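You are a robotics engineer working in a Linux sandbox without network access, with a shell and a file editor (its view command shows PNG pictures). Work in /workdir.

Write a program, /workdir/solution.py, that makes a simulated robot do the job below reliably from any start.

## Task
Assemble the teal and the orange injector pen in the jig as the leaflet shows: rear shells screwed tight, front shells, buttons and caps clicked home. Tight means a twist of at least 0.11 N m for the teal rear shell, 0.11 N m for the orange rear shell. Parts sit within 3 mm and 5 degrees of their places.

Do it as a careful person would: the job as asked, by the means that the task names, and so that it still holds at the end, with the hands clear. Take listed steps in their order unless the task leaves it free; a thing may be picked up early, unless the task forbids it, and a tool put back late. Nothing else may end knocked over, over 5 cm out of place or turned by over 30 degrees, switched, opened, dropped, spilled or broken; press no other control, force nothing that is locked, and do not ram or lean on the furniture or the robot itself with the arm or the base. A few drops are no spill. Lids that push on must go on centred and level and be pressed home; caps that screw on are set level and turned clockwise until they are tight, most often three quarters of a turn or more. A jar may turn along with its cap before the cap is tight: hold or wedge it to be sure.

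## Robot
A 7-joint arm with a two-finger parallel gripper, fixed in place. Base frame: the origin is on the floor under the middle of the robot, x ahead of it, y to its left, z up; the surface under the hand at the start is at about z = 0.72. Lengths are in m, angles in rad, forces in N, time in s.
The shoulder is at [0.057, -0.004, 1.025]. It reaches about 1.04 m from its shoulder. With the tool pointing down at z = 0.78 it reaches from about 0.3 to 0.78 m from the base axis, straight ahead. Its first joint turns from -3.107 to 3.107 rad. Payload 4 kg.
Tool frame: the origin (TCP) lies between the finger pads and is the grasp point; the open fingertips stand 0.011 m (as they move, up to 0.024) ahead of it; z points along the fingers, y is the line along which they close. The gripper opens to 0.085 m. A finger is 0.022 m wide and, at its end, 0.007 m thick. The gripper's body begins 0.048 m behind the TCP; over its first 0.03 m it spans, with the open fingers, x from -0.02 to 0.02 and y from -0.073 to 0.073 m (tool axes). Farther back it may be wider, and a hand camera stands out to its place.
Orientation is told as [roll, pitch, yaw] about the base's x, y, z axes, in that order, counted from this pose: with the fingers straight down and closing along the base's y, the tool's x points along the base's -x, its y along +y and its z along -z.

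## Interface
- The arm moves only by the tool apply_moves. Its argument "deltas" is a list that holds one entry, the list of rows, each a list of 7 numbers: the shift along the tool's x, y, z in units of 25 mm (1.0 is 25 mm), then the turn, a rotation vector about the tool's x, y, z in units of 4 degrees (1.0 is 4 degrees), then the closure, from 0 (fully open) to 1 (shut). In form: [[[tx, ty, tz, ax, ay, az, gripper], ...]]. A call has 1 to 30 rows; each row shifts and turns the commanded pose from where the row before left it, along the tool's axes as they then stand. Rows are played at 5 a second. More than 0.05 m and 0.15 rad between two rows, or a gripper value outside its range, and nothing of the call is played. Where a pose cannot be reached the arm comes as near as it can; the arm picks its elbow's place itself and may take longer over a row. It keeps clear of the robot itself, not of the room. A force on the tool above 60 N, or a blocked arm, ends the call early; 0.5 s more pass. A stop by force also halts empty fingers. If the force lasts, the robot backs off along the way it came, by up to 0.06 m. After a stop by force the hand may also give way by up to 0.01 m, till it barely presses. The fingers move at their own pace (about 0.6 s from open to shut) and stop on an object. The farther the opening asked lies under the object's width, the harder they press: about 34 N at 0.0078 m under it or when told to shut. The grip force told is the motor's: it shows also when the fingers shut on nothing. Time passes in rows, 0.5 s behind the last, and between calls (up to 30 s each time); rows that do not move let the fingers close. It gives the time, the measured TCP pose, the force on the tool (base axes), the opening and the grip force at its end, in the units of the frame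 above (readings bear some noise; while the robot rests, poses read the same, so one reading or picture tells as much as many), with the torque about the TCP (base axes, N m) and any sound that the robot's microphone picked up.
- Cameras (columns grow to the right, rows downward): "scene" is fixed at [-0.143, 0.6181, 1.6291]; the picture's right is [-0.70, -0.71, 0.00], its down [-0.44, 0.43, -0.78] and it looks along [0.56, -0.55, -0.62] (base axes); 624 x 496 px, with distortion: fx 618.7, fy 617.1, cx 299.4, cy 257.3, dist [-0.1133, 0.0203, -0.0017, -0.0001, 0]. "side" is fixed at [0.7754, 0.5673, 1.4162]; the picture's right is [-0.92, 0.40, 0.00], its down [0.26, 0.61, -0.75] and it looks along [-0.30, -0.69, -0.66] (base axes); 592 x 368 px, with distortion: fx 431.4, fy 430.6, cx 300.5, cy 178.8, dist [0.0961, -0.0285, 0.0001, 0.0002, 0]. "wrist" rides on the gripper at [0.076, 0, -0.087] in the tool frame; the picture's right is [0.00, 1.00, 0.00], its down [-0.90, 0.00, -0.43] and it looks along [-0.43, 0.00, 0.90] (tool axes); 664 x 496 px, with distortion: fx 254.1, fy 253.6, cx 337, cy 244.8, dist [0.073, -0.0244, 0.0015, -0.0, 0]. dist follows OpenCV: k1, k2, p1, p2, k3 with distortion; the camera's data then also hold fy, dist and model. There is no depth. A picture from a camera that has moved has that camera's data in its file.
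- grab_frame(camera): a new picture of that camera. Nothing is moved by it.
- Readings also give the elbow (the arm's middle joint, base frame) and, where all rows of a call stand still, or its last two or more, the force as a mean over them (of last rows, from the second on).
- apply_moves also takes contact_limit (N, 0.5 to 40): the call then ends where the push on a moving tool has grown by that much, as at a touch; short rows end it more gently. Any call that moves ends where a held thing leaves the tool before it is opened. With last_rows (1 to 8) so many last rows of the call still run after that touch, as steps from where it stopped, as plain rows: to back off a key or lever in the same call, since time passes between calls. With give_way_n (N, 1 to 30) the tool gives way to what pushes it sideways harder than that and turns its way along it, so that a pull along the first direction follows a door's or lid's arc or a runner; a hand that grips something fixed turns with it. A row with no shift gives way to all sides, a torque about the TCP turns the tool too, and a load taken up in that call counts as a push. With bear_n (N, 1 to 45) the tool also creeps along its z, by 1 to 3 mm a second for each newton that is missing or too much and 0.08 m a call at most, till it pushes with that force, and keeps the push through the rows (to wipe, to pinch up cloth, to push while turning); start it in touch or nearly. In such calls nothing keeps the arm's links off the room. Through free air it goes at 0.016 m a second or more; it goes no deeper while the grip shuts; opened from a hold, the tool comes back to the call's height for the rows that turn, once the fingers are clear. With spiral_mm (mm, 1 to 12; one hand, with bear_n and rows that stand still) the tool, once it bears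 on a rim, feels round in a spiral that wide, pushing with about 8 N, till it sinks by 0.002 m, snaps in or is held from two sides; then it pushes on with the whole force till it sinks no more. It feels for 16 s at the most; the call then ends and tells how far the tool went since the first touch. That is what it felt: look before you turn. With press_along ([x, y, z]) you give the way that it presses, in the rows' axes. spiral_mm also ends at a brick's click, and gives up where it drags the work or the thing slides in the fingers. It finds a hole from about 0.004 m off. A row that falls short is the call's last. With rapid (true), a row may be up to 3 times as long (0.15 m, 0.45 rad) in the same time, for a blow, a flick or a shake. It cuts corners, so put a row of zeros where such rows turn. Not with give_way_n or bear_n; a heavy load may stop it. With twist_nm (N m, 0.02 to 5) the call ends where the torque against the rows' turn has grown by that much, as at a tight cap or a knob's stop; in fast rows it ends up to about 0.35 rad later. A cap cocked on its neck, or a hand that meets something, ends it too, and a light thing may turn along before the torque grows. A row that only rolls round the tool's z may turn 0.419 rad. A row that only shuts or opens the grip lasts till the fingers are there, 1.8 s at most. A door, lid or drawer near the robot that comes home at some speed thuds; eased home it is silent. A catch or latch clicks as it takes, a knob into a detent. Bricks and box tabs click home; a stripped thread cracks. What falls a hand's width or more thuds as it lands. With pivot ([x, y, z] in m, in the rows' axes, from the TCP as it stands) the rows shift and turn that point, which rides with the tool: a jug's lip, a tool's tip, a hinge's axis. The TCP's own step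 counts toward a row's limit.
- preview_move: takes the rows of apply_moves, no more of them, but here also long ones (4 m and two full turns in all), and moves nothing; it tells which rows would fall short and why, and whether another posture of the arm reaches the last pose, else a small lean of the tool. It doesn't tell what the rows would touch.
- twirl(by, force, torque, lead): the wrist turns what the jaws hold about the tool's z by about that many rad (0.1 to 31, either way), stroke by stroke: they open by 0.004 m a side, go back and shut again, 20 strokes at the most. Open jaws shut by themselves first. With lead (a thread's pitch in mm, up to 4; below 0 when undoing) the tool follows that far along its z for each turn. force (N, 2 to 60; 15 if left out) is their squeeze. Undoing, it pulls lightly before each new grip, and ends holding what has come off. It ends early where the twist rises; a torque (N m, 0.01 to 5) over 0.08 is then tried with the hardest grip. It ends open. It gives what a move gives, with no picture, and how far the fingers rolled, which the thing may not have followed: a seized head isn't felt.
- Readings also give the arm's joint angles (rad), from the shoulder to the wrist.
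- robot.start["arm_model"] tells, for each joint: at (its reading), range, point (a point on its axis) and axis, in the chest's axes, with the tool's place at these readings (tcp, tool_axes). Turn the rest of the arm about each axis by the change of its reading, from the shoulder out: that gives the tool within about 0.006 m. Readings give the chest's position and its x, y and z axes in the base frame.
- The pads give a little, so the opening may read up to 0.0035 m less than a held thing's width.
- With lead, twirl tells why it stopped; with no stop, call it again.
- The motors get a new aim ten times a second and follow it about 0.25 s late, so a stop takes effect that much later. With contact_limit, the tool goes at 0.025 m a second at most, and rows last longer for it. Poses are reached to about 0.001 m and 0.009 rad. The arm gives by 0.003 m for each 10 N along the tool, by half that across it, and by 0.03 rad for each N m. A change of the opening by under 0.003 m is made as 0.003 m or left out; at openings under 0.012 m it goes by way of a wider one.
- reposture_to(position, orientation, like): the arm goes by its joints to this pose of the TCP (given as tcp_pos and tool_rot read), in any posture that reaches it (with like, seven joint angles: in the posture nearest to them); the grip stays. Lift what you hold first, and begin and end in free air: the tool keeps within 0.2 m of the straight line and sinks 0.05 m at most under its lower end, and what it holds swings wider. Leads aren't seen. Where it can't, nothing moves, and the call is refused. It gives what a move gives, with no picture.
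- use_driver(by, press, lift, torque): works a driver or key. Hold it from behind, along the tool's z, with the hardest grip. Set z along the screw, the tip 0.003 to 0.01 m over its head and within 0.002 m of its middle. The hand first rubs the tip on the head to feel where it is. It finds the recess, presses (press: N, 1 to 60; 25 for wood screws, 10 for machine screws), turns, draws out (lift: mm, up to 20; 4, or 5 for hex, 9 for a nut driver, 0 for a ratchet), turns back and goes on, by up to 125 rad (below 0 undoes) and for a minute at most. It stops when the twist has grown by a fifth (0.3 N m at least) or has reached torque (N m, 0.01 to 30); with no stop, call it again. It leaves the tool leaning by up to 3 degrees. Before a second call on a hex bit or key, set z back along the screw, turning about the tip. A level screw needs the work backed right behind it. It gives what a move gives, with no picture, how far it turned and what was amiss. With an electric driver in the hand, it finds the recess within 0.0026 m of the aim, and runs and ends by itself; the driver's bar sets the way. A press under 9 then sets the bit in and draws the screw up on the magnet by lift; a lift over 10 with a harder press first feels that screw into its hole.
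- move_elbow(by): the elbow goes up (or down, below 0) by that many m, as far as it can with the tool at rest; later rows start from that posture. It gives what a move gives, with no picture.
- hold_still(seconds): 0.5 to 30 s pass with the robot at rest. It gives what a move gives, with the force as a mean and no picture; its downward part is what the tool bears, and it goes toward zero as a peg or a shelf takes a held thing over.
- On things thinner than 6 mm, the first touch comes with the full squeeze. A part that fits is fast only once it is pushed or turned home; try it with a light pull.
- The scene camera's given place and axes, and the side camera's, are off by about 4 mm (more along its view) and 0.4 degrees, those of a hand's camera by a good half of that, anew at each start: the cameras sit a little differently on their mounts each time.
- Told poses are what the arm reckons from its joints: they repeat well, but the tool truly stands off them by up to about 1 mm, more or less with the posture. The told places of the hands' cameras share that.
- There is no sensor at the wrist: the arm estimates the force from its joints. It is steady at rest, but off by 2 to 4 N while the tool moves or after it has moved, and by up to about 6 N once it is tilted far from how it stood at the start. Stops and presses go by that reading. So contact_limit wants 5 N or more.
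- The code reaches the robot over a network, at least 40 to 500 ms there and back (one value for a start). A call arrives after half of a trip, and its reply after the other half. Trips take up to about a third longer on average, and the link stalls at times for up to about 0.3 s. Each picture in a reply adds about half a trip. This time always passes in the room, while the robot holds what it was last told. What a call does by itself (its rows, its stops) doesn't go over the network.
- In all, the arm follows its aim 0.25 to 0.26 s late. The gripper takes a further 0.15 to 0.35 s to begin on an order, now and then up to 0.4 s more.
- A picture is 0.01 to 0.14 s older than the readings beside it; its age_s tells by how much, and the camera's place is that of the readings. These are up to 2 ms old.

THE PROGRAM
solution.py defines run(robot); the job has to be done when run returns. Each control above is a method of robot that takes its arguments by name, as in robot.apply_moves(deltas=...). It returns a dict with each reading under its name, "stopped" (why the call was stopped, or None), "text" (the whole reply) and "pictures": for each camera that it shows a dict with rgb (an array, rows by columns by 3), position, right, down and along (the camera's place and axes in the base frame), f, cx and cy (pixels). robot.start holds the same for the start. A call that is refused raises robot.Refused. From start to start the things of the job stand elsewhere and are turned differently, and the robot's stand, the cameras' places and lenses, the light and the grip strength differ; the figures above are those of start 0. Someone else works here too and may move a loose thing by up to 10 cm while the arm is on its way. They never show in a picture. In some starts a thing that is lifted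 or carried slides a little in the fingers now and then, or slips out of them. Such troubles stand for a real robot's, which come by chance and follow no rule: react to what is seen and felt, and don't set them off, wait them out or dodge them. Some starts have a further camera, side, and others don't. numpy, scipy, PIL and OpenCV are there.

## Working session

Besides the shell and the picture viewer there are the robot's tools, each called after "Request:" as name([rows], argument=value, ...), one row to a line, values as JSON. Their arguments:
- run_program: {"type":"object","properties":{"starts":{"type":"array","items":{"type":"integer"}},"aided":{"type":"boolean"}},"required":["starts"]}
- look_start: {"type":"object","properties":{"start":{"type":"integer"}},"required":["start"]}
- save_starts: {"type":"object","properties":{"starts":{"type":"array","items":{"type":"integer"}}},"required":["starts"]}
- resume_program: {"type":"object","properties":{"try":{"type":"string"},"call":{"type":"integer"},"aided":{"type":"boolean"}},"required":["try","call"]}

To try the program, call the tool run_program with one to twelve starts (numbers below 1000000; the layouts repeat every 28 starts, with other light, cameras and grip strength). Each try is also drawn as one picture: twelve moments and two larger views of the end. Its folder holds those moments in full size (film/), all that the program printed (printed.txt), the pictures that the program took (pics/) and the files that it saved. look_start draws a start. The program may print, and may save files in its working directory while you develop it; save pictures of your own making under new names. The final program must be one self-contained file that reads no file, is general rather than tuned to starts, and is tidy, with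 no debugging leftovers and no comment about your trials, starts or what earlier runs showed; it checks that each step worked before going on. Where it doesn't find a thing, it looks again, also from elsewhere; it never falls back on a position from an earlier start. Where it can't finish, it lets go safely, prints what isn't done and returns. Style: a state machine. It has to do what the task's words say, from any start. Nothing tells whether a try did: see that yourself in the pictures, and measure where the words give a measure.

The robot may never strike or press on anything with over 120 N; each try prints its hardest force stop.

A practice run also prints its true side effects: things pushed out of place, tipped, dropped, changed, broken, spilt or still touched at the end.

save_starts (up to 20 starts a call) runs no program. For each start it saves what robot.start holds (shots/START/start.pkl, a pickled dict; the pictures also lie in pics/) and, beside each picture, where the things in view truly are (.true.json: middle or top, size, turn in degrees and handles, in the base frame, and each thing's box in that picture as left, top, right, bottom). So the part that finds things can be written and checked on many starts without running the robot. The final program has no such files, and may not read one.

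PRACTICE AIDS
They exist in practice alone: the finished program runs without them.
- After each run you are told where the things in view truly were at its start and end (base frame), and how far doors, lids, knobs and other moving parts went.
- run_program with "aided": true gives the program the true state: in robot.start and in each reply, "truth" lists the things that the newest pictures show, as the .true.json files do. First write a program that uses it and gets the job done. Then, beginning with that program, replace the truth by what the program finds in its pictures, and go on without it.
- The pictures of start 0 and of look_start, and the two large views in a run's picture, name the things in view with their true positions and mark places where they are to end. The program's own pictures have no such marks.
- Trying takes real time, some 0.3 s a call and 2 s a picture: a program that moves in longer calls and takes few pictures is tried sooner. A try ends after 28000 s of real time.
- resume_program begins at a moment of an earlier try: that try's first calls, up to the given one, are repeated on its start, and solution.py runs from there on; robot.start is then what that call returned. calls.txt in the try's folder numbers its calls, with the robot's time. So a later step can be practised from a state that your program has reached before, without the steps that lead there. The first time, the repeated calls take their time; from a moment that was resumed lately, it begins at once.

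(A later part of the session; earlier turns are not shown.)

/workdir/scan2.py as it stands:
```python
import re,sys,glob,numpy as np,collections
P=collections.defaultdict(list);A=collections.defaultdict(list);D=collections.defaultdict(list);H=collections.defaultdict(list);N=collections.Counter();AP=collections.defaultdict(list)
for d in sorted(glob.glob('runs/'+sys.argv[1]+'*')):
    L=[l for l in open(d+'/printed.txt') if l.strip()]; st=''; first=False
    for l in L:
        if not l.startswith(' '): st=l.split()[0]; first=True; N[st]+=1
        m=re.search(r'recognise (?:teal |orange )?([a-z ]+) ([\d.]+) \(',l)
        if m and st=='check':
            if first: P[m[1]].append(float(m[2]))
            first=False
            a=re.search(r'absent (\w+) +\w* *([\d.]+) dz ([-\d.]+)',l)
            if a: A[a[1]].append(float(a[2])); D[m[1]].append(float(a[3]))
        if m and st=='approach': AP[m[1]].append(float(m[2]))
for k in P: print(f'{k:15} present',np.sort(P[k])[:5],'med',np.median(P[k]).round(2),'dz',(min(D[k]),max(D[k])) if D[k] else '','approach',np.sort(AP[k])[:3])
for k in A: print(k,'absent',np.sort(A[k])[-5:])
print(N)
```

Request:
run_program(starts=[104,205,308,409,510,612,713,818,919,1021,1122,1225], aided=true)

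```text
start 104: the program ran to its end; ended at 1029 s after 578 calls; force stops 0; side effects: none; picture: runs/026_start104/film.png
truly, at the start (base frame, m): teal nose cap middle [0.544, 0.343, 0.748], turned -89.0 degrees; teal labelled syringe middle [0.783, 0.423, 0.761], turned -56.0 degrees; plunger rod middle [0.626, 0.131, 0.761], turned -137.0 degrees; drive spring middle [0.716, 0.185, 0.737], turned -102.0 degrees; orange nose cap middle [0.542, -0.075, 0.748], turned -55.0 degrees; orange labelled syringe middle [0.515, 0.199, 0.761], turned -113.0 degrees; plunger rod middle [0.685, 0.005, 0.749], turned 99.0 degrees; drive spring middle [0.65, 0.208, 0.749], turned 7.0 degrees; teal front shell middle [0.603, 0.464, 0.767], turned -89.0 degrees; teal rear shell middle [0.665, 0.465, 0.774], turned -89.0 degrees; teal trigger button middle [0.558, 0.454, 0.74], turned 153.0 degrees; teal safety cap middle [0.606, 0.344, 0.743], turned -89.0 degrees; orange front shell middle [0.662, -0.137, 0.767], turned -55.0 degrees; orange rear shell middle [0.699, -0.112, 0.775], turned -136.0 degrees; orange trigger button middle [0.611, -0.172, 0.74], turned -55.0 degrees; orange safety cap middle [0.592, -0.039, 0.743], turned -55.0 degrees
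truly, at the end (base frame, m): teal nose cap middle [0.625, 0.191, 0.748], turned -148.0 degrees; teal labelled syringe middle [0.625, 0.191, 0.78], turned -64.0 degrees; plunger rod middle [0.625, 0.1, 0.832], turned -140.0 degrees; drive spring middle [0.626, 0.191, 0.853], turned 38.0 degrees; orange nose cap middle [0.626, 0.1, 0.748], turned -35.0 degrees; orange labelled syringe middle [0.625, 0.1, 0.78], turned -125.0 degrees; plunger rod middle [0.625, 0.191, 0.832], turned -17.0 degrees; drive spring middle [0.626, 0.1, 0.853], turned -77.0 degrees; teal front shell middle [0.625, 0.191, 0.771], turned -154.0 degrees; teal rear shell middle [0.625, 0.191, 0.84], turned -120.0 degrees; teal trigger button middle [0.558, 0.454, 0.74], turned 153.0 degrees; teal safety cap middle [0.606, 0.344, 0.743], turned -89.0 degrees; orange front shell middle [0.626, 0.1, 0.771], turned -64.0 degrees; orange rear shell middle [0.698, -0.112, 0.776], turned -144.0 degrees; orange trigger button middle [0.604, -0.163, 0.74], turned -61.0 degrees; orange safety cap middle [0.6, -0.028, 0.743], turned -61.0 degrees

start 205: the program ran to its end; ended at 1119 s after 563 calls; force stops 0; side effects: none; picture: runs/026_start205/film.png
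truly, at the start (base frame, m): teal nose cap middle [0.487, 0.277, 0.748], turned -92.0 degrees; teal labelled syringe middle [0.714, 0.12, 0.761], turned 39.0 degrees; plunger rod middle [0.537, 0.111, 0.749], turned 109.0 degrees; drive spring middle [0.791, 0.366, 0.737], turned -64.0 degrees; orange nose cap middle [0.566, -0.078, 0.748], turned -97.0 degrees; orange labelled syringe middle [0.647, -0.013, 0.761], turned 94.0 degrees; plunger rod middle [0.777, 0.05, 0.749], turned 40.0 degrees; drive spring middle [0.763, 0.124, 0.737], turned -78.0 degrees; teal front shell middle [0.552, 0.395, 0.767], turned -92.0 degrees; teal rear shell middle [0.614, 0.393, 0.774], turned -92.0 degrees; teal trigger button middle [0.49, 0.397, 0.74], turned -92.0 degrees; teal safety cap middle [0.549, 0.275, 0.743], turned -92.0 degrees; orange front shell middle [0.613, -0.204, 0.767], turned -97.0 degrees; orange rear shell middle [0.674, -0.212, 0.774], turned -97.0 degrees; orange trigger button middle [0.551, -0.197, 0.74], turned -97.0 degrees; orange safety cap middle [0.628, -0.085, 0.743], turned -97.0 degrees
truly, at the end (base frame, m): teal nose cap middle [0.626, 0.14, 0.748], turned -154.0 degrees; teal labelled syringe middle [0.625, 0.141, 0.78], turned -62.0 degrees; plunger rod middle [0.625, 0.141, 0.832], turned 66.0 degrees; drive spring middle [0.625, 0.049, 0.853], turned -165.0 degrees; orange nose cap middle [0.625, 0.05, 0.748], turned -76.0 degrees; orange labelled syringe middle [0.625, 0.05, 0.78], turned 50.0 degrees; plunger rod middle [0.626, 0.05, 0.832], turned 141.0 degrees; drive spring middle [0.626, 0.142, 0.853], turned 35.0 degrees; teal front shell middle [0.626, 0.14, 0.771], turned -160.0 degrees; teal rear shell middle [0.626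, 0.14, 0.84], turned -157.0 degrees; teal trigger button middle [0.626, 0.14, 0.883], turned -122.0 degrees; teal safety cap middle [0.626, 0.14, 0.886], turned -90.0 degrees; orange front shell middle [0.625, 0.05, 0.771], turned -124.0 degrees; orange rear shell middle [0.625, 0.05, 0.84], turned -125.0 degrees; orange trigger button middle [0.625, 0.05, 0.883], turned -57.0 degrees; orange safety cap middle [0.625, 0.05, 0.886], turned -70.0 degrees

start 308: the program ran to its end; ended at 909 s after 508 calls; force stops 0; side effects: none; picture: runs/026_start308/film.png
truly, at the start (base frame, m): teal nose cap middle [0.472, 0.137, 0.748], turned -106.0 degrees; teal labelled syringe middle [0.627, -0.108, 0.773], turned -160.0 degrees; plunger rod middle [0.495, -0.049, 0.749], turned -59.0 degrees; drive spring middle [0.527, -0.131, 0.737], turned -76.0 degrees; orange nose cap middle [0.621, -0.194, 0.748], turned -103.0 degrees; orange labelled syringe middle [0.486, -0.213, 0.761], turned -34.0 degrees; plunger rod middle [0.751, -0.231, 0.761], turned 43.0 degrees; drive spring middle [0.541, -0.082, 0.737], turned 66.0 degrees; teal front shell middle [0.565, 0.235, 0.767], turned -106.0 degrees; teal rear shell middle [0.625, 0.218, 0.774], turned -106.0 degrees; teal trigger button middle [0.505, 0.252, 0.74], turned -106.0 degrees; teal safety cap middle [0.532, 0.12, 0.743], turned -106.0 degrees; orange front shell middle [0.654, -0.325, 0.767], turned -103.0 degrees; orange rear shell middle [0.715, -0.339, 0.774], turned -103.0 degrees; orange trigger button middle [0.572, -0.321, 0.74], turned -136.0 degrees; orange safety cap middle [0.681, -0.208, 0.743], turned -103.0 degrees
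truly, at the end (base frame, m): teal nose cap middle [0.625, -0.01, 0.748], turned -170.0 degrees; teal labelled syringe middle [0.626, -0.01, 0.78], turned 163.0 degrees; plunger rod middle [0.626, -0.01, 0.832], turned -104.0 degrees; drive spring middle [0.625, -0.1, 0.853], turned -94.0 degrees; orange nose cap middle [0.625, -0.1, 0.748], turned -143.0 degrees; orange labelled syringe middle [0.626, -0.1, 0.78], turned -68.0 degrees; plunger rod middle [0.626, -0.1, 0.832], turned 1.0 degrees; drive spring middle [0.627, -0.01, 0.853], turned 73.0 degrees; teal front shell middle [0.625, -0.01, 0.771], turned -176.0 degrees; teal rear shell middle [0.625, -0.01, 0.84], turned -173.0 degrees; teal trigger button middle [0.625, -0.01, 0.883], turned -149.0 degrees; teal safety cap middle [0.626, -0.01, 0.887], turned -90.0 degrees; orange front shell middle [0.625, -0.1, 0.771], turned -135.0 degrees; orange rear shell middle [0.625, -0.1, 0.84], turned -136.0 degrees; orange trigger button middle [0.625, -0.1, 0.883], turned 169.0 degrees; orange safety cap middle [0.625, -0.1, 0.886], turned -125.0 degrees

start 409: the program ran to its end; ended at 1246 s after 727 calls; force stops 0; side effects: none; picture: runs/026_start409/film.png
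truly, at the start (base frame, m): teal nose cap middle [0.496, 0.178, 0.748], turned -91.0 degrees; teal labelled syringe middle [0.715, 0.186, 0.761], turned 33.0 degrees; plunger rod middle [0.707, 0.321, 0.749], turned 28.0 degrees; drive spring middle [0.602, 0.259, 0.749], turned -84.0 degrees; orange nose cap middle [0.473, -0.224, 0.748], turned -65.0 degrees; orange labelled syringe middle [0.629, 0.041, 0.761], turned 102.0 degrees; plunger rod middle [0.592, -0.127, 0.749], turned 85.0 degrees; drive spring middle [0.543, -0.102, 0.737], turned -166.0 degrees; teal front shell middle [0.56, 0.297, 0.767], turned -91.0 degrees; teal rear shell middle [0.622, 0.296, 0.774], turned -91.0 degrees; teal trigger button middle [0.498, 0.298, 0.74], turned -91.0 degrees; teal safety cap middle [0.558, 0.177, 0.743], turned -91.0 degrees; orange front shell middle [0.579, -0.307, 0.767], turned -65.0 degrees; orange rear shell middle [0.635, -0.282, 0.774], turned -65.0 degrees; orange trigger button middle [0.541, -0.337, 0.74], turned 166.0 degrees; orange safety cap middle [0.529, -0.198, 0.743], turned -65.0 degrees
truly, at the end (base frame, m): teal nose cap middle [0.575, 0.041, 0.748], turned -154.0 degrees; teal labelled syringe middle [0.575, 0.041, 0.78], turned -29.0 degrees; plunger rod middle [0.575, -0.05, 0.832], turned -58.0 degrees; drive spring middle [0.575, -0.049, 0.853], turned 86.0 degrees; orange nose cap middle [0.575, -0.049, 0.748], turned -102.0 degrees; orange labelled syringe middle [0.575, -0.05, 0.78], turned 22.0 degrees; plunger rod middle [0.575, 0.041, 0.832], turned 65.0 degrees; drive spring middle [0.575, 0.041, 0.853], turned 153.0 degrees; teal front shell middle [0.575, 0.041, 0.771], turned -166.0 degrees; teal rear shell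 middle [0.575, 0.041, 0.84], turned -118.0 degrees; teal trigger button middle [0.575, 0.041, 0.883], turned -123.0 degrees; teal safety cap middle [0.575, 0.041, 0.886], turned -89.0 degrees; orange front shell middle [0.575, -0.049, 0.771], turned -114.0 degrees; orange rear shell middle [0.575, -0.049, 0.84], turned -103.0 degrees; orange trigger button middle [0.575, -0.049, 0.883], turned 73.0 degrees; orange safety cap middle [0.575, -0.05, 0.887], turned -80.0 degrees

start 510: the program ran to its end; ended at 1051 s after 561 calls; force stops 0; side effects: none; picture: runs/026_start510/film.png
truly, at the start (base frame, m): teal nose cap middle [0.573, 0.15, 0.748], turned -90.0 degrees; teal labelled syringe middle [0.518, 0.312, 0.761], turned 10.0 degrees; plunger rod middle [0.741, 0.265, 0.749], turned -115.0 degrees; drive spring middle [0.738, 0.061, 0.737], turned 21.0 degrees; orange nose cap middle [0.543, -0.178, 0.748], turned -83.0 degrees; orange labelled syringe middle [0.565, -0.021, 0.761], turned -60.0 degrees; plunger rod middle [0.742, -0.224, 0.729], turned -85.0 degrees; drive spring middle [0.675, -0.009, 0.737], turned 125.0 degrees; teal front shell middle [0.635, 0.27, 0.767], turned -90.0 degrees; teal rear shell middle [0.697, 0.27, 0.774], turned -90.0 degrees; teal trigger button middle [0.573, 0.27, 0.74], turned -90.0 degrees; teal safety cap middle [0.635, 0.15, 0.743], turned -90.0 degrees; orange front shell middle [0.621, -0.289, 0.767], turned -83.0 degrees; orange rear shell middle [0.682, -0.281, 0.774], turned -83.0 degrees; orange trigger button middle [0.541, -0.285, 0.74], turned -145.0 degrees; orange safety cap middle [0.605, -0.17, 0.743], turned -83.0 degrees
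truly, at the end (base frame, m): teal nose cap middle [0.625, 0.041, 0.748], turned -65.0 degrees; teal labelled syringe middle [0.625, 0.041, 0.78], turned 18.0 degrees; plunger rod middle [0.626, -0.05, 0.832], turned 31.0 degrees; drive spring middle [0.624, 0.041, 0.853], turned -80.0 degrees; orange nose cap middle [0.625, -0.05, 0.748], turned -80.0 degrees; orange labelled syringe middle [0.626, -0.05, 0.78], turned -106.0 degrees; plunger rod middle [0.625, 0.041, 0.832], turned 5.0 degrees; drive spring middle [0.626, -0.049, 0.853], turned 107.0 degrees; teal front shell middle [0.625, 0.041, 0.771], turned -74.0 degrees; teal rear shell middle [0.625, 0.041, 0.84], turned -118.0 degrees; teal trigger button middle [0.625, 0.041, 0.883], turned -91.0 degrees; teal safety cap middle [0.625, 0.041, 0.886], turned -56.0 degrees; orange front shell middle [0.625, -0.05, 0.771], turned -104.0 degrees; orange rear shell middle [0.625, -0.05, 0.84], turned -107.0 degrees; orange trigger button middle [0.625, -0.05, 0.883], turned -122.0 degrees; orange safety cap middle [0.625, -0.05, 0.886], turned -88.0 degrees

start 612: the program ran to its end; ended at 1043 s after 536 calls; force stops 0; side effects: none; picture: runs/026_start612/film.png
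truly, at the start (base frame, m): teal nose cap middle [0.65, 0.286, 0.748], turned -99.0 degrees; teal labelled syringe middle [0.858, 0.258, 0.761], turned -108.0 degrees; plunger rod middle [0.583, 0.22, 0.749], turned -146.0 degrees; drive spring middle [0.586, 0.395, 0.737], turned -73.0 degrees; orange nose cap middle [0.598, -0.112, 0.748], turned -75.0 degrees; orange labelled syringe middle [0.728, 0.108, 0.773], turned -177.0 degrees; plunger rod middle [0.647, 0.072, 0.749], turned 64.0 degrees; drive spring middle [0.784, 0.179, 0.737], turned -36.0 degrees; teal front shell middle [0.73, 0.395, 0.767], turned -99.0 degrees; teal rear shell middle [0.791, 0.386, 0.774], turned -99.0 degrees; teal trigger button middle [0.668, 0.405, 0.74], turned -99.0 degrees; teal safety cap middle [0.711, 0.277, 0.743], turned -99.0 degrees; orange front shell middle [0.689, -0.212, 0.767], turned -75.0 degrees; orange rear shell middle [0.749, -0.196, 0.774], turned -75.0 degrees; orange trigger button middle [0.608, -0.222, 0.74], turned 131.0 degrees; orange safety cap middle [0.658, -0.096, 0.743], turned -75.0 degrees
truly, at the end (base frame, m): teal nose cap middle [0.725, 0.14, 0.748], turned -168.0 degrees; teal labelled syringe middle [0.726, 0.14, 0.78], turned 178.0 degrees; plunger rod middle [0.726, 0.05, 0.832], turned 153.0 degrees; drive spring middle [0.725, 0.051, 0.853], turned -118.0 degrees; orange nose cap middle [0.725, 0.05, 0.748], turned -104.0 degrees; orange labelled syringe middle [0.726, 0.05, 0.78], turned 134.0 degrees; plunger rod middle [0.726, 0.14, 0.832], turned 17.0 degrees; drive spring middle [0.725, 0.139, 0.853], turned -65.0 degrees; teal front shell middle [0.725, 0.14, 0.771], turned -170.0 degrees; teal rear shell middle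 [0.725, 0.14, 0.84], turned 134.0 degrees; teal trigger button middle [0.725, 0.14, 0.883], turned -104.0 degrees; teal safety cap middle [0.726, 0.14, 0.887], turned -79.0 degrees; orange front shell middle [0.725, 0.05, 0.771], turned -98.0 degrees; orange rear shell middle [0.725, 0.05, 0.84], turned -100.0 degrees; orange trigger button middle [0.725, 0.05, 0.883], turned -175.0 degrees; orange safety cap middle [0.725, 0.05, 0.886], turned -61.0 degrees

start 713: the program ran to its end; ended at 916 s after 508 calls; force stops 0; side effects: none; picture: runs/026_start713/film.png
truly, at the start (base frame, m): teal nose cap middle [0.542, 0.169, 0.748], turned -95.0 degrees; teal labelled syringe middle [0.763, 0.126, 0.761], turned 153.0 degrees; plunger rod middle [0.559, 0.24, 0.761], turned 161.0 degrees; drive spring middle [0.746, 0.248, 0.737], turned 29.0 degrees; orange nose cap middle [0.531, -0.122, 0.748], turned -104.0 degrees; orange labelled syringe middle [0.652, -0.356, 0.761], turned 19.0 degrees; plunger rod middle [0.624, 0.015, 0.761], turned 99.0 degrees; drive spring middle [0.5, -0.065, 0.737], turned 58.0 degrees; teal front shell middle [0.615, 0.282, 0.767], turned -95.0 degrees; teal rear shell middle [0.677, 0.277, 0.774], turned -95.0 degrees; teal trigger button middle [0.553, 0.288, 0.74], turned -95.0 degrees; teal safety cap middle [0.604, 0.163, 0.743], turned -95.0 degrees; orange front shell middle [0.561, -0.254, 0.767], turned -104.0 degrees; orange rear shell middle [0.621, -0.269, 0.774], turned -104.0 degrees; orange trigger button middle [0.501, -0.238, 0.74], turned -104.0 degrees; orange safety cap middle [0.591, -0.138, 0.743], turned -104.0 degrees
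truly, at the end (base frame, m): teal nose cap middle [0.625, 0.04, 0.748], turned -165.0 degrees; teal labelled syringe middle [0.625, 0.041, 0.78], turned -103.0 degrees; plunger rod middle [0.624, -0.05, 0.832], turned 84.0 degrees; drive spring middle [0.625, -0.049, 0.853], turned 1.0 degrees; orange nose cap middle [0.625, -0.05, 0.748], turned -142.0 degrees; orange labelled syringe middle [0.624, -0.05, 0.78], turned -140.0 degrees; plunger rod middle [0.625, 0.041, 0.832], turned 47.0 degrees; drive spring middle [0.625, 0.04, 0.853], turned 54.0 degrees; teal front shell middle [0.625, 0.04, 0.771], turned -172.0 degrees; teal rear shell middle [0.625, 0.04, 0.84], turned -124.0 degrees; teal safety cap middle [0.625, 0.04, 0.886], turned -91.0 degrees; orange front shell middle [0.625, -0.05, 0.771], turned -133.0 degrees; orange rear shell middle [0.625, -0.05, 0.84], turned -134.0 degrees; orange trigger button middle [0.625, -0.05, 0.883], turned -98.0 degrees; orange safety cap middle [0.625, -0.05, 0.886], turned -141.0 degrees; orange pen parts rack middle [0.576, -0.196, 0.744], turned -104.0 degrees

start 818: the program ran to its end; ended at 1009 s after 563 calls; force stops 0; side effects: none; picture: runs/026_start818/film.png
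truly, at the start (base frame, m): teal nose cap middle [0.573, 0.15, 0.748], turned -90.0 degrees; teal labelled syringe middle [0.518, 0.312, 0.761], turned 10.0 degrees; plunger rod middle [0.741, 0.265, 0.749], turned -115.0 degrees; drive spring middle [0.738, 0.061, 0.737], turned 21.0 degrees; orange nose cap middle [0.543, -0.178, 0.748], turned -83.0 degrees; orange labelled syringe middle [0.565, -0.021, 0.761], turned -60.0 degrees; plunger rod middle [0.742, -0.224, 0.729], turned -85.0 degrees; drive spring middle [0.675, -0.009, 0.737], turned 125.0 degrees; teal front shell middle [0.635, 0.27, 0.767], turned -90.0 degrees; teal rear shell middle [0.697, 0.27, 0.774], turned -90.0 degrees; teal trigger button middle [0.573, 0.27, 0.74], turned -90.0 degrees; teal safety cap middle [0.635, 0.15, 0.743], turned -90.0 degrees; orange front shell middle [0.621, -0.289, 0.767], turned -83.0 degrees; orange rear shell middle [0.682, -0.281, 0.774], turned -83.0 degrees; orange trigger button middle [0.541, -0.285, 0.74], turned -145.0 degrees; orange safety cap middle [0.605, -0.17, 0.743], turned -83.0 degrees
truly, at the end (base frame, m): teal nose cap middle [0.625, 0.041, 0.748], turned -148.0 degrees; teal labelled syringe middle [0.625, 0.041, 0.78], turned -64.0 degrees; plunger rod middle [0.626, -0.049, 0.832], turned 22.0 degrees; drive spring middle [0.625, 0.042, 0.853], turned -36.0 degrees; orange nose cap middle [0.626, -0.049, 0.748], turned -88.0 degrees; orange labelled syringe middle [0.625, -0.049, 0.78], turned -111.0 degrees; plunger rod middle [0.625, 0.041, 0.832], turned -74.0 degrees; drive spring middle [0.626, -0.049, 0.853], turned 27.0 degrees; teal front shell middle [0.625, 0.041, 0.771], turned -156.0 degrees; teal rear shell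 middle [0.625, 0.041, 0.84], turned -155.0 degrees; teal trigger button middle [0.625, 0.041, 0.883], turned -112.0 degrees; teal safety cap middle [0.625, 0.041, 0.886], turned -85.0 degrees; orange front shell middle [0.626, -0.049, 0.771], turned -112.0 degrees; orange rear shell middle [0.626, -0.049, 0.84], turned -69.0 degrees; orange trigger button middle [0.626, -0.049, 0.883], turned -137.0 degrees; orange safety cap middle [0.626, -0.049, 0.886], turned -102.0 degrees

start 919: the program ran to its end; ended at 1135 s after 555 calls; force stops 0; side effects: none; picture: runs/026_start919/film.png
truly, at the start (base frame, m): teal nose cap middle [0.649, 0.113, 0.748], turned -91.0 degrees; teal labelled syringe middle [0.85, 0.283, 0.761], turned -113.0 degrees; plunger rod middle [0.573, 0.116, 0.749], turned 133.0 degrees; drive spring middle [0.724, -0.13, 0.749], turned -115.0 degrees; orange nose cap middle [0.623, -0.224, 0.748], turned -113.0 degrees; orange labelled syringe middle [0.83, -0.036, 0.761], turned -50.0 degrees; plunger rod middle [0.656, 0.023, 0.749], turned 124.0 degrees; drive spring middle [0.731, -0.063, 0.749], turned 81.0 degrees; teal front shell middle [0.712, 0.232, 0.767], turned -91.0 degrees; teal rear shell middle [0.774, 0.231, 0.774], turned -91.0 degrees; teal trigger button middle [0.65, 0.233, 0.74], turned -91.0 degrees; teal safety cap middle [0.711, 0.112, 0.743], turned -91.0 degrees; orange front shell middle [0.634, -0.359, 0.767], turned -113.0 degrees; orange rear shell middle [0.691, -0.383, 0.774], turned -113.0 degrees; orange trigger button middle [0.577, -0.335, 0.74], turned -113.0 degrees; orange safety cap middle [0.68, -0.248, 0.743], turned -113.0 degrees
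truly, at the end (base frame, m): teal nose cap middle [0.726, -0.01, 0.748], turned -153.0 degrees; teal labelled syringe middle [0.726, -0.01, 0.78], turned -152.0 degrees; plunger rod middle [0.726, -0.099, 0.832], turned 59.0 degrees; drive spring middle [0.725, -0.099, 0.853], turned 159.0 degrees; orange nose cap middle [0.726, -0.1, 0.748], turned -156.0 degrees; orange labelled syringe middle [0.726, -0.1, 0.78], turned 146.0 degrees; plunger rod middle [0.726, -0.01, 0.832], turned 71.0 degrees; drive spring middle [0.727, -0.009, 0.853], turned -10.0 degrees; teal front shell middle [0.726, -0.01, 0.771], turned -160.0 degrees; teal rear shell middle [0.726, -0.01, 0.84], turned -158.0 degrees; teal trigger button middle [0.726, -0.01, 0.883], turned -81.0 degrees; teal safety cap middle [0.726, -0.01, 0.886], turned -71.0 degrees; orange front shell middle [0.726, -0.1, 0.771], turned -160.0 degrees; orange rear shell middle [0.726, -0.1, 0.84], turned -131.0 degrees; orange trigger button middle [0.726, -0.1, 0.883], turned -90.0 degrees; orange safety cap middle [0.726, -0.1, 0.886], turned -130.0 degrees

start 1021: the program ran to its end; ended at 985 s after 505 calls; force stops 0; side effects: none; picture: runs/026_start1021/film.png
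truly, at the start (base frame, m): teal nose cap middle [0.542, 0.169, 0.748], turned -95.0 degrees; teal labelled syringe middle [0.763, 0.126, 0.761], turned 153.0 degrees; plunger rod middle [0.559, 0.24, 0.761], turned 161.0 degrees; drive spring middle [0.746, 0.248, 0.737], turned 29.0 degrees; orange nose cap middle [0.531, -0.122, 0.748], turned -104.0 degrees; orange labelled syringe middle [0.652, -0.356, 0.761], turned 19.0 degrees; plunger rod middle [0.624, 0.015, 0.761], turned 99.0 degrees; drive spring middle [0.5, -0.065, 0.737], turned 58.0 degrees; teal front shell middle [0.615, 0.282, 0.767], turned -95.0 degrees; teal rear shell middle [0.677, 0.277, 0.774], turned -95.0 degrees; teal trigger button middle [0.553, 0.288, 0.74], turned -95.0 degrees; teal safety cap middle [0.604, 0.163, 0.743], turned -95.0 degrees; orange front shell middle [0.561, -0.254, 0.767], turned -104.0 degrees; orange rear shell middle [0.621, -0.269, 0.774], turned -104.0 degrees; orange trigger button middle [0.501, -0.238, 0.74], turned -104.0 degrees; orange safety cap middle [0.591, -0.138, 0.743], turned -104.0 degrees
truly, at the end (base frame, m): teal nose cap middle [0.626, 0.04, 0.748], turned -152.0 degrees; teal labelled syringe middle [0.625, 0.04, 0.78], turned -2.0 degrees; plunger rod middle [0.625, -0.05, 0.832], turned -15.0 degrees; drive spring middle [0.625, -0.05, 0.853], turned -161.0 degrees; orange nose cap middle [0.625, -0.05, 0.748], turned 70.0 degrees; orange labelled syringe middle [0.625, -0.049, 0.78], turned 120.0 degrees; plunger rod middle [0.626, 0.04, 0.832], turned 58.0 degrees; drive spring middle [0.626, 0.041, 0.853], turned 84.0 degrees; teal front shell middle [0.626, 0.04, 0.771], turned -160.0 degrees; teal rear shell middle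 [0.626, 0.04, 0.84], turned -157.0 degrees; teal trigger button middle [0.626, 0.04, 0.883], turned -104.0 degrees; teal safety cap middle [0.626, 0.04, 0.886], turned -91.0 degrees; orange front shell middle [0.625, -0.05, 0.771], turned 128.0 degrees; orange rear shell middle [0.625, -0.05, 0.84], turned 127.0 degrees; orange trigger button middle [0.625, -0.05, 0.883], turned -114.0 degrees; orange safety cap middle [0.626, -0.05, 0.887], turned -110.0 degrees

start 1122: the program ran to its end; ended at 1269 s after 572 calls; force stops 0; side effects: none; picture: runs/026_start1122/film.png
truly, at the start (base frame, m): teal nose cap middle [0.506, 0.18, 0.748], turned -89.0 degrees; teal labelled syringe middle [0.724, 0.14, 0.761], turned 161.0 degrees; plunger rod middle [0.579, 0.407, 0.749], turned -108.0 degrees; drive spring middle [0.614, 0.216, 0.749], turned 135.0 degrees; orange nose cap middle [0.556, -0.129, 0.748], turned -93.0 degrees; orange labelled syringe middle [0.528, 0.02, 0.761], turned -115.0 degrees; plunger rod middle [0.796, -0.145, 0.749], turned -135.0 degrees; drive spring middle [0.548, 0.08, 0.737], turned 81.0 degrees; teal front shell middle [0.566, 0.3, 0.767], turned -89.0 degrees; teal rear shell middle [0.628, 0.301, 0.774], turned -89.0 degrees; teal trigger button middle [0.504, 0.3, 0.74], turned -89.0 degrees; teal safety cap middle [0.568, 0.18, 0.743], turned -89.0 degrees; orange front shell middle [0.611, -0.253, 0.767], turned -93.0 degrees; orange rear shell middle [0.673, -0.256, 0.774], turned -93.0 degrees; orange trigger button middle [0.549, -0.249, 0.74], turned -93.0 degrees; orange safety cap middle [0.618, -0.133, 0.743], turned -93.0 degrees
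truly, at the end (base frame, m): teal nose cap middle [0.675, 0.091, 0.748], turned -155.0 degrees; teal labelled syringe middle [0.676, 0.091, 0.78], turned 28.0 degrees; plunger rod middle [0.676, 0.0, 0.832], turned 172.0 degrees; drive spring middle [0.675, 0.001, 0.853], turned 70.0 degrees; orange nose cap middle [0.676, 0.001, 0.748], turned -122.0 degrees; orange labelled syringe middle [0.676, 0.0, 0.78], turned -161.0 degrees; plunger rod middle [0.676, 0.091, 0.832], turned -171.0 degrees; drive spring middle [0.675, 0.091, 0.853], turned 55.0 degrees; teal front shell middle [0.675, 0.091, 0.771], turned -164.0 degrees; teal rear shell middle [0.675, 0.091, 0.84], turned -117.0 degrees; teal trigger button middle [0.675, 0.091, 0.883], turned -97.0 degrees; teal safety cap middle [0.675, 0.091, 0.886], turned -69.0 degrees; orange front shell middle [0.676, 0.001, 0.771], turned -116.0 degrees; orange rear shell middle [0.676, 0.0, 0.84], turned -71.0 degrees; orange trigger button middle [0.676, 0.0, 0.883], turned -40.0 degrees; orange safety cap middle [0.676, 0.0, 0.886], turned -110.0 degrees

start 1225: the program ran to its end; ended at 928 s after 524 calls; force stops 0; side effects: none; picture: runs/026_start1225/film.png
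truly, at the start (base frame, m): teal nose cap middle [0.621, 0.153, 0.748], turned -110.0 degrees; teal labelled syringe middle [0.608, 0.028, 0.761], turned -74.0 degrees; plunger rod middle [0.558, 0.027, 0.749], turned 58.0 degrees; drive spring middle [0.528, 0.195, 0.737], turned 107.0 degrees; orange nose cap middle [0.679, -0.234, 0.748], turned -94.0 degrees; orange labelled syringe middle [0.668, -0.317, 0.773], turned -106.0 degrees; plunger rod middle [0.556, -0.38, 0.749], turned 143.0 degrees; drive spring middle [0.637, -0.156, 0.737], turned 98.0 degrees; teal front shell middle [0.721, 0.244, 0.767], turned -110.0 degrees; teal rear shell middle [0.779, 0.222, 0.774], turned -110.0 degrees; teal trigger button middle [0.663, 0.265, 0.74], turned -110.0 degrees; teal safety cap middle [0.679, 0.131, 0.743], turned -110.0 degrees; orange front shell middle [0.733, -0.358, 0.767], turned -94.0 degrees; orange rear shell middle [0.794, -0.362, 0.774], turned -94.0 degrees; orange trigger button middle [0.671, -0.354, 0.74], turned -94.0 degrees; orange safety cap middle [0.741, -0.238, 0.743], turned -94.0 degrees
truly, at the end (base frame, m): teal nose cap middle [0.676, -0.009, 0.748], turned -180.0 degrees; teal labelled syringe middle [0.676, -0.009, 0.78], turned -125.0 degrees; plunger rod middle [0.676, -0.009, 0.832], turned 7.0 degrees; drive spring middle [0.677, -0.1, 0.853], turned 50.0 degrees; orange nose cap middle [0.676, -0.099, 0.748], turned -56.0 degrees; orange labelled syringe middle [0.676, -0.1, 0.78], turned -91.0 degrees; plunger rod middle [0.676, -0.1, 0.832], turned -131.0 degrees; drive spring middle [0.676, -0.009, 0.853], turned 166.0 degrees; teal front shell middle [0.676, -0.009, 0.771], turned -178.0 degrees; teal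 rear shell middle [0.676, -0.009, 0.84], turned 140.0 degrees; teal trigger button middle [0.663, 0.265, 0.74], turned -110.0 degrees; teal safety cap middle [0.679, 0.131, 0.743], turned -110.0 degrees; orange front shell middle [0.676, -0.099, 0.771], turned -79.0 degrees; orange rear shell middle [0.828, -0.38, 0.751], turned -127.0 degrees; orange trigger button middle [0.671, -0.354, 0.74], turned -94.0 degrees; orange safety cap middle [0.741, -0.238, 0.743], turned -94.0 degrees
```

```bash
cd /workdir; for d in runs/026_*; do echo "== $d: $(grep -E "Setback|Not done|Both|Traceback|END" $d/printed.txt | cut -c1-110 | tr '\n' '|')"; done; python3 scan2.py 026; cat runs/026_*/printed.txt | grep "   load" | awk '{print $2}' | sort -n | tail -15 | tr '\n' ' '
```

```text
== runs/026_start1021: Both pens are assembled.|END 984.6 cpu 119.053570905 |
== runs/026_start104: Setback in state lift: the teal nose cap is stuck fast|Setback in state lift: the orange rear shell is stuck fast|Setback in state lift: the orange rear shell is stuck fast|Setback in state lift: the orange rear shell is stuck fast|Not done: rear shell of the orange pen, trigger button of the teal pen, trigger button of the orange pen, safe|END 1029.3 cpu 179.01202179 |
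== runs/026_start1122: Setback in state lift: the orange nose cap is stuck fast|Both pens are assembled.|END 1268.7 cpu 144.710402403 |
== runs/026_start1225: Setback in state insert: the orange rear shell is caught above its place|Setback in state insert: the orange rear shell is caught above its place|Setback in state insert: the orange rear shell is caught above its place|Setback in state insert: the orange rear shell is caught above its place|Setback in state insert: the orange rear shell is caught above its place|Setback in state insert: the orange rear shell is caught above its place|Setback in state insert: the orange rear shell is caught above its place|Setback in state check: the orange rear shell is not seen where it was let go|Setback in state choose: the orange rear shell is not found|Setback in state choose: the orange rear shell is not found|Not done: rear shell of the orange pen, trigger button of the teal pen, trigger button of the orange pen, safe|END 928.2 cpu 149.764338747 |
== runs/026_start205: Setback in state lift: the teal rear shell is stuck fast|Both pens are assembled.|END 1118.5 cpu 140.354119001 |
== runs/026_start308: Both pens are assembled.|END 908.5 cpu 118.036696738 |
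== runs/026_start409: Setback in state lift: the teal front shell is stuck fast|Setback in state lift: the teal rear shell is stuck fast|Setback in state lift: the teal trigger button is stuck fast|Both pens are assembled.|END 1246.2 cpu 182.196266331 |
== runs/026_start510: Both pens are assembled.|END 1050.8 cpu 131.267146688 |
== runs/026_start612: Both pens are assembled.|END 1043.4 cpu 115.317670329 |
== runs/026_start713: Both pens are assembled.|END 915.5 cpu 118.344650777 |
== runs/026_start818: Both pens are assembled.|END 1009.0 cpu 130.920485416 |
== runs/026_start919: Both pens are assembled.|END 1135.3 cpu 121.449974236 |
plunger rod     present [0.37 0.38 0.39 0.39 0.39] med 0.62 dz (-1.4, 0.5) approach [0.43 0.45 0.45]
nose cap        present [0.52 0.53 0.56 0.56 0.59] med 0.62 dz (-2.4, -0.1) approach [0.63 0.66 0.66]
front shell     present [0.29 0.4  0.4  0.49 0.52] med 0.67 dz (-0.0, 1.3) approach [0.51 0.53 0.54]
syringe         present [0.36 0.36 0.36 0.36 0.37] med 0.4 dz (-0.3, 2.8) approach [0.4  0.41 0.43]
spring          present [0.31 0.39 0.45 0.46 0.46] med 0.56 dz (0.0, 0.0) approach [0.46 0.47 0.48]
rear shell      present [0.13 0.55 0.58 0.59 0.66] med 0.71 dz (-0.1, 1.0) approach [0.62 0.63 0.63]
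trigger button  present [0.45 0.48 0.51 0.56 0.59] med 0.66 dz (-0.0, 2.4) approach [0.67 0.71 0.72]
safety cap      present [0.48 0.49 0.54 0.56 0.57] med 0.62 dz  approach [0.67 0.67 0.69]
front absent [0.14 0.15 0.15 0.15 0.16]
syring absent [0.29 0.3  0.31 0.31 0.32]
plunge absent [0.19 0.24 0.25 0.25 0.25]
spring absent [0.28 0.29 0.32 0.32 0.33]
rear absent [0.12 0.14 0.14 0.14 0.17]
trigge absent [0.28 0.28 0.29 0.29 0.3 ]
safety absent [0.19 0.2  0.21 0.22 0.22]
Counter({'choose': 293, 'approach': 210, 'grasp': 210, 'lift': 210, 'carry': 208, 'line_up': 208, 'insert': 208, 'release': 201, 'check': 201, 'press': 49, 'begin': 22, 'survey': 22, 'screw': 22, 'Setback': 19, 'recover': 17, 'END': 12, 'finish': 10, 'Both': 10, 'give_up': 2, 'Not': 2})
2.7 2.7 2.7 2.7 2.7 2.8 2.8 2.8 2.8 2.9 2.9 2.9 2.9 2.9 2.9 
```

```bash
cd /workdir && grep -v '^$' runs/026_start1225/printed.txt | awk "/choose.*rear shell', 'orange'/{f=1} f{print}" | grep -v "^     [a-z]" | cut -c1-250 | head -60
```

```text
choose [call 346 t 638.6 cpu 100] ('rear shell', 'orange')
   orange rear shell at [793.0, -362.0, 774.0] ax [0.0, 0.0, 1.0] -> [674.0, -100.0, 804.0] ax [0.0, 0.0, 1.0] tilt 30 base [-32.0, 0.0, 67.0] room [12.0, 12.0] drop 0.0 cost 4.3 pick [0.52, -0.0, -0.0] place [0.45, -0.26, -0.53]
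approach [call 346 t 638.6 cpu 100] 
      call 347 t 640.1 rows 1 {} p [674.3, -10.5, 923.0] F [-0.7, -0.9, -1.0] Mz 0.01 w 41.3 ff 0.2  
   pic 93 recognise orange rear shell 0.84 (0.9, 0.79, 0.6) base [793.1, -361.8, 732.0] true-est [0.9, -0.2, 0.0] tilt 0 yaw -94.0 
   pic 94 recognise orange rear shell 0.86 (0.94, 0.78, 1.3) base [793.2, -361.8, 732.0] true-est [0.8, -0.2, 0.0] tilt 0 yaw -94.0 
grasp [call 351 t 648.2 cpu 101] 
      call 352 t 651.8 rows 2 {'contact_limit': 10} p [786.7, -359.9, 806.1] F [-2.3, 2.1, -0.3] Mz -0.19 w 41.3 ff 0.1  
      call 353 t 653.7 rows 1 {} p [786.8, -360.0, 806.3] F [-2.5, 2.3, -0.2] Mz -0.21 w 28.3 ff 35.4  
lift [call 353 t 653.7 cpu 101] 
   load 1.7
carry [call 354 t 655.1 cpu 101] 
line_up [call 355 t 658.4 cpu 101] 
   pic 95 held 0.33/3.9 0.53/15.3 0.18/4.0 now [-7.2, 0.0, 13.4] true-est [1.8, 0.7, 1.3] tilt 2 yaw -113.0
   pic 95 pen [675.0, -99.0] true-est [-2.0, 1.0, 1.0] tilt 6 yaw -78.0
   pic 96 held 0.65/16.3 0.55/16.7 0.50/16.3 now [-7.2, 0.0, 13.4] true-est [1.3, 0.3, 1.0] tilt 2 yaw -113.0
   pic 96 pen [675.3, -98.9] true-est [-0.3, -1.1, 0.0] tilt 0 yaw -78.0
insert [call 359 t 662.0 cpu 102] 
      call 360 t 664.9 rows 3 {'contact_limit': 8} p [670.3, -94.6, 924.7] F [-1.2, -1.6, 1.5] Mz -0.07 w 28.1 ff 34.4  stopped in row 2: the force on the tool changed by as much as was asked; the commanded pose now lies on the ro
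      call 361 t 672.8 rows 8 {'bear_n': 8, 'spiral_mm': 3} p [670.0, -95.8, 909.9] F [-1.3, 1.2, 1.1] Mz -0.12 w 28.1 ff 34.3  stopped in row 8: it sank and bears again, or is held from two sides; the commanded pose is now the measured o
      call 363 t 675.8 rows 2 {'contact_limit': 8} p [671.2, -96.0, 908.2] F [-1.2, 0.8, 0.9] Mz -0.06 w 28.1 ff 34.1  stopped in row 2: the force on the tool changed by as much as was asked; the commanded pose now lies on the ro
Setback in state insert: the orange rear shell is caught above its place
recover [call 363 t 675.8 cpu 102] 
      call 364 t 676.6 rows 1 {} p [670.4, -95.2, 909.6] F [-2.0, 0.2, 0.0] Mz 0.01 w 28.1 ff 34.3  
carry [call 364 t 676.6 cpu 102] 
line_up [call 365 t 680.2 cpu 102] 
   pic 97 held 0.64/18.5 0.55/19.0 0.52/18.5 now [-8.9, 0.0, 16.3] true-est [0.2, 0.5, 5.3] tilt 3 yaw -99.0
   pic 98 held 0.65/18.6 0.55/19.1 0.51/18.5 now [-8.9, 0.0, 16.3] true-est [0.3, 0.0, 5.4] tilt 3 yaw -99.0
insert [call 369 t 683.8 cpu 102] 
      call 370 t 685.8 rows 2 {'contact_limit': 8} p [788.2, -359.0, 835.3] F [-1.6, -0.5, 0.2] Mz -0.13 w 28.1 ff 33.9  stopped in row 2: the force on the tool changed by as much as was asked; the commanded pose now lies on the ro
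Setback in state insert: the orange rear shell is caught above its place
recover [call 370 t 685.8 cpu 102] 
      call 371 t 686.6 rows 1 {} p [786.6, -358.7, 835.3] F [-0.9, -0.1, 0.1] Mz -0.11 w 28.1 ff 33.8  
carry [call 371 t 686.6 cpu 102] 
line_up [call 372 t 688.5 cpu 102] 
   pic 99 held 0.54/18.7 0.44/22.5 0.54/19.4 now [-8.9, 0.0, 16.3] true-est [-1.1, 1.0, 4.9] tilt 5 yaw -99.0
   pic 100 held 0.53/19.0 0.44/22.7 0.51/19.5 now [-8.9, 0.0, 16.3] true-est [-0.2, 0.8, 5.6] tilt 5 yaw -99.0
insert [call 376 t 692.1 cpu 103] 
      call 377 t 694.0 rows 2 {'contact_limit': 8} p [787.9, -359.5, 835.1] F [-1.0, 0.0, 3.1] Mz -0.06 w 28.1 ff 33.8  stopped in row 2: the force on the tool changed by as much as was asked; the commanded pose now lies on the ro
Setback in state insert: the orange rear shell is caught above its place
recover [call 377 t 694.0 cpu 103] 
      call 378 t 694.8 rows 1 {} p [787.2, -358.5, 835.2] F [-0.7, -0.2, 3.2] Mz -0.1 w 28.1 ff 34.6  
carry [call 378 t 694.8 cpu 103] 
line_up [call 379 t 696.6 cpu 103] 
   pic 101 held 0.55/18.2 0.42/23.4 0.50/19.7 now [-8.9, 0.0, 16.3] true-est [-1.3, 1.4, 5.3] tilt 6 yaw -99.0
   pic 102 held 0.55/17.9 0.43/23.8 0.49/19.8 now [-8.9, 0.0, 16.3] true-est [-1.2, 1.2, 6.0] tilt 6 yaw -99.0
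insert [call 383 t 700.1 cpu 104] 
      call 384 t 702.0 rows 2 {'contact_limit': 8} p [787.8, -359.2, 834.9] F [-2.5, 1.2, 1.2] Mz 0.07 w 28.1 ff 33.8  stopped in row 2: the force on the tool changed by as much as was asked; the commanded pose now lies on the ro
Setback in state insert: the orange rear shell is caught above its place
recover [call 384 t 702.0 cpu 104] 
      call 385 t 702.8 rows 1 {} p [786.9, -358.7, 835.2] F [-1.9, 0.8, 0.7] Mz -0.02 w 28.1 ff 34.4  
carry [call 385 t 702.8 cpu 104] 
line_up [call 386 t 704.7 cpu 104] 
   pic 103 held 0.53/18.4 0.40/25.3 0.47/20.6 now [-8.9, 0.0, 16.3] true-est [-2.5, 1.8, 5.4] tilt 9 yaw -100.0
   pic 104 held 0.48/18.3 0.39/25.6 0.43/20.8 now [-8.9, 0.0, 16.3] true-est [-2.1, 1.6, 5.2] tilt 9 yaw -100.0
insert [call 390 t 708.2 cpu 104] 
      call 391 t 710.2 rows 2 {'contact_limit': 8} p [787.6, -359.3, 835.1] F [0.2, -0.9, -0.8] Mz -0.13 w 28.1 ff 34.4  stopped in row 2: the force on the tool changed by as much as was asked; the commanded pose now lies on the ro
Setback in state insert: the orange rear shell is caught above its place
recover [call 391 t 710.2 cpu 104] 
      call 392 t 711.0 rows 1 {} p [787.3, -358.9, 835.1] F [0.4, -1.0, 0.4] Mz -0.18 w 28.1 ff 34.4  
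```

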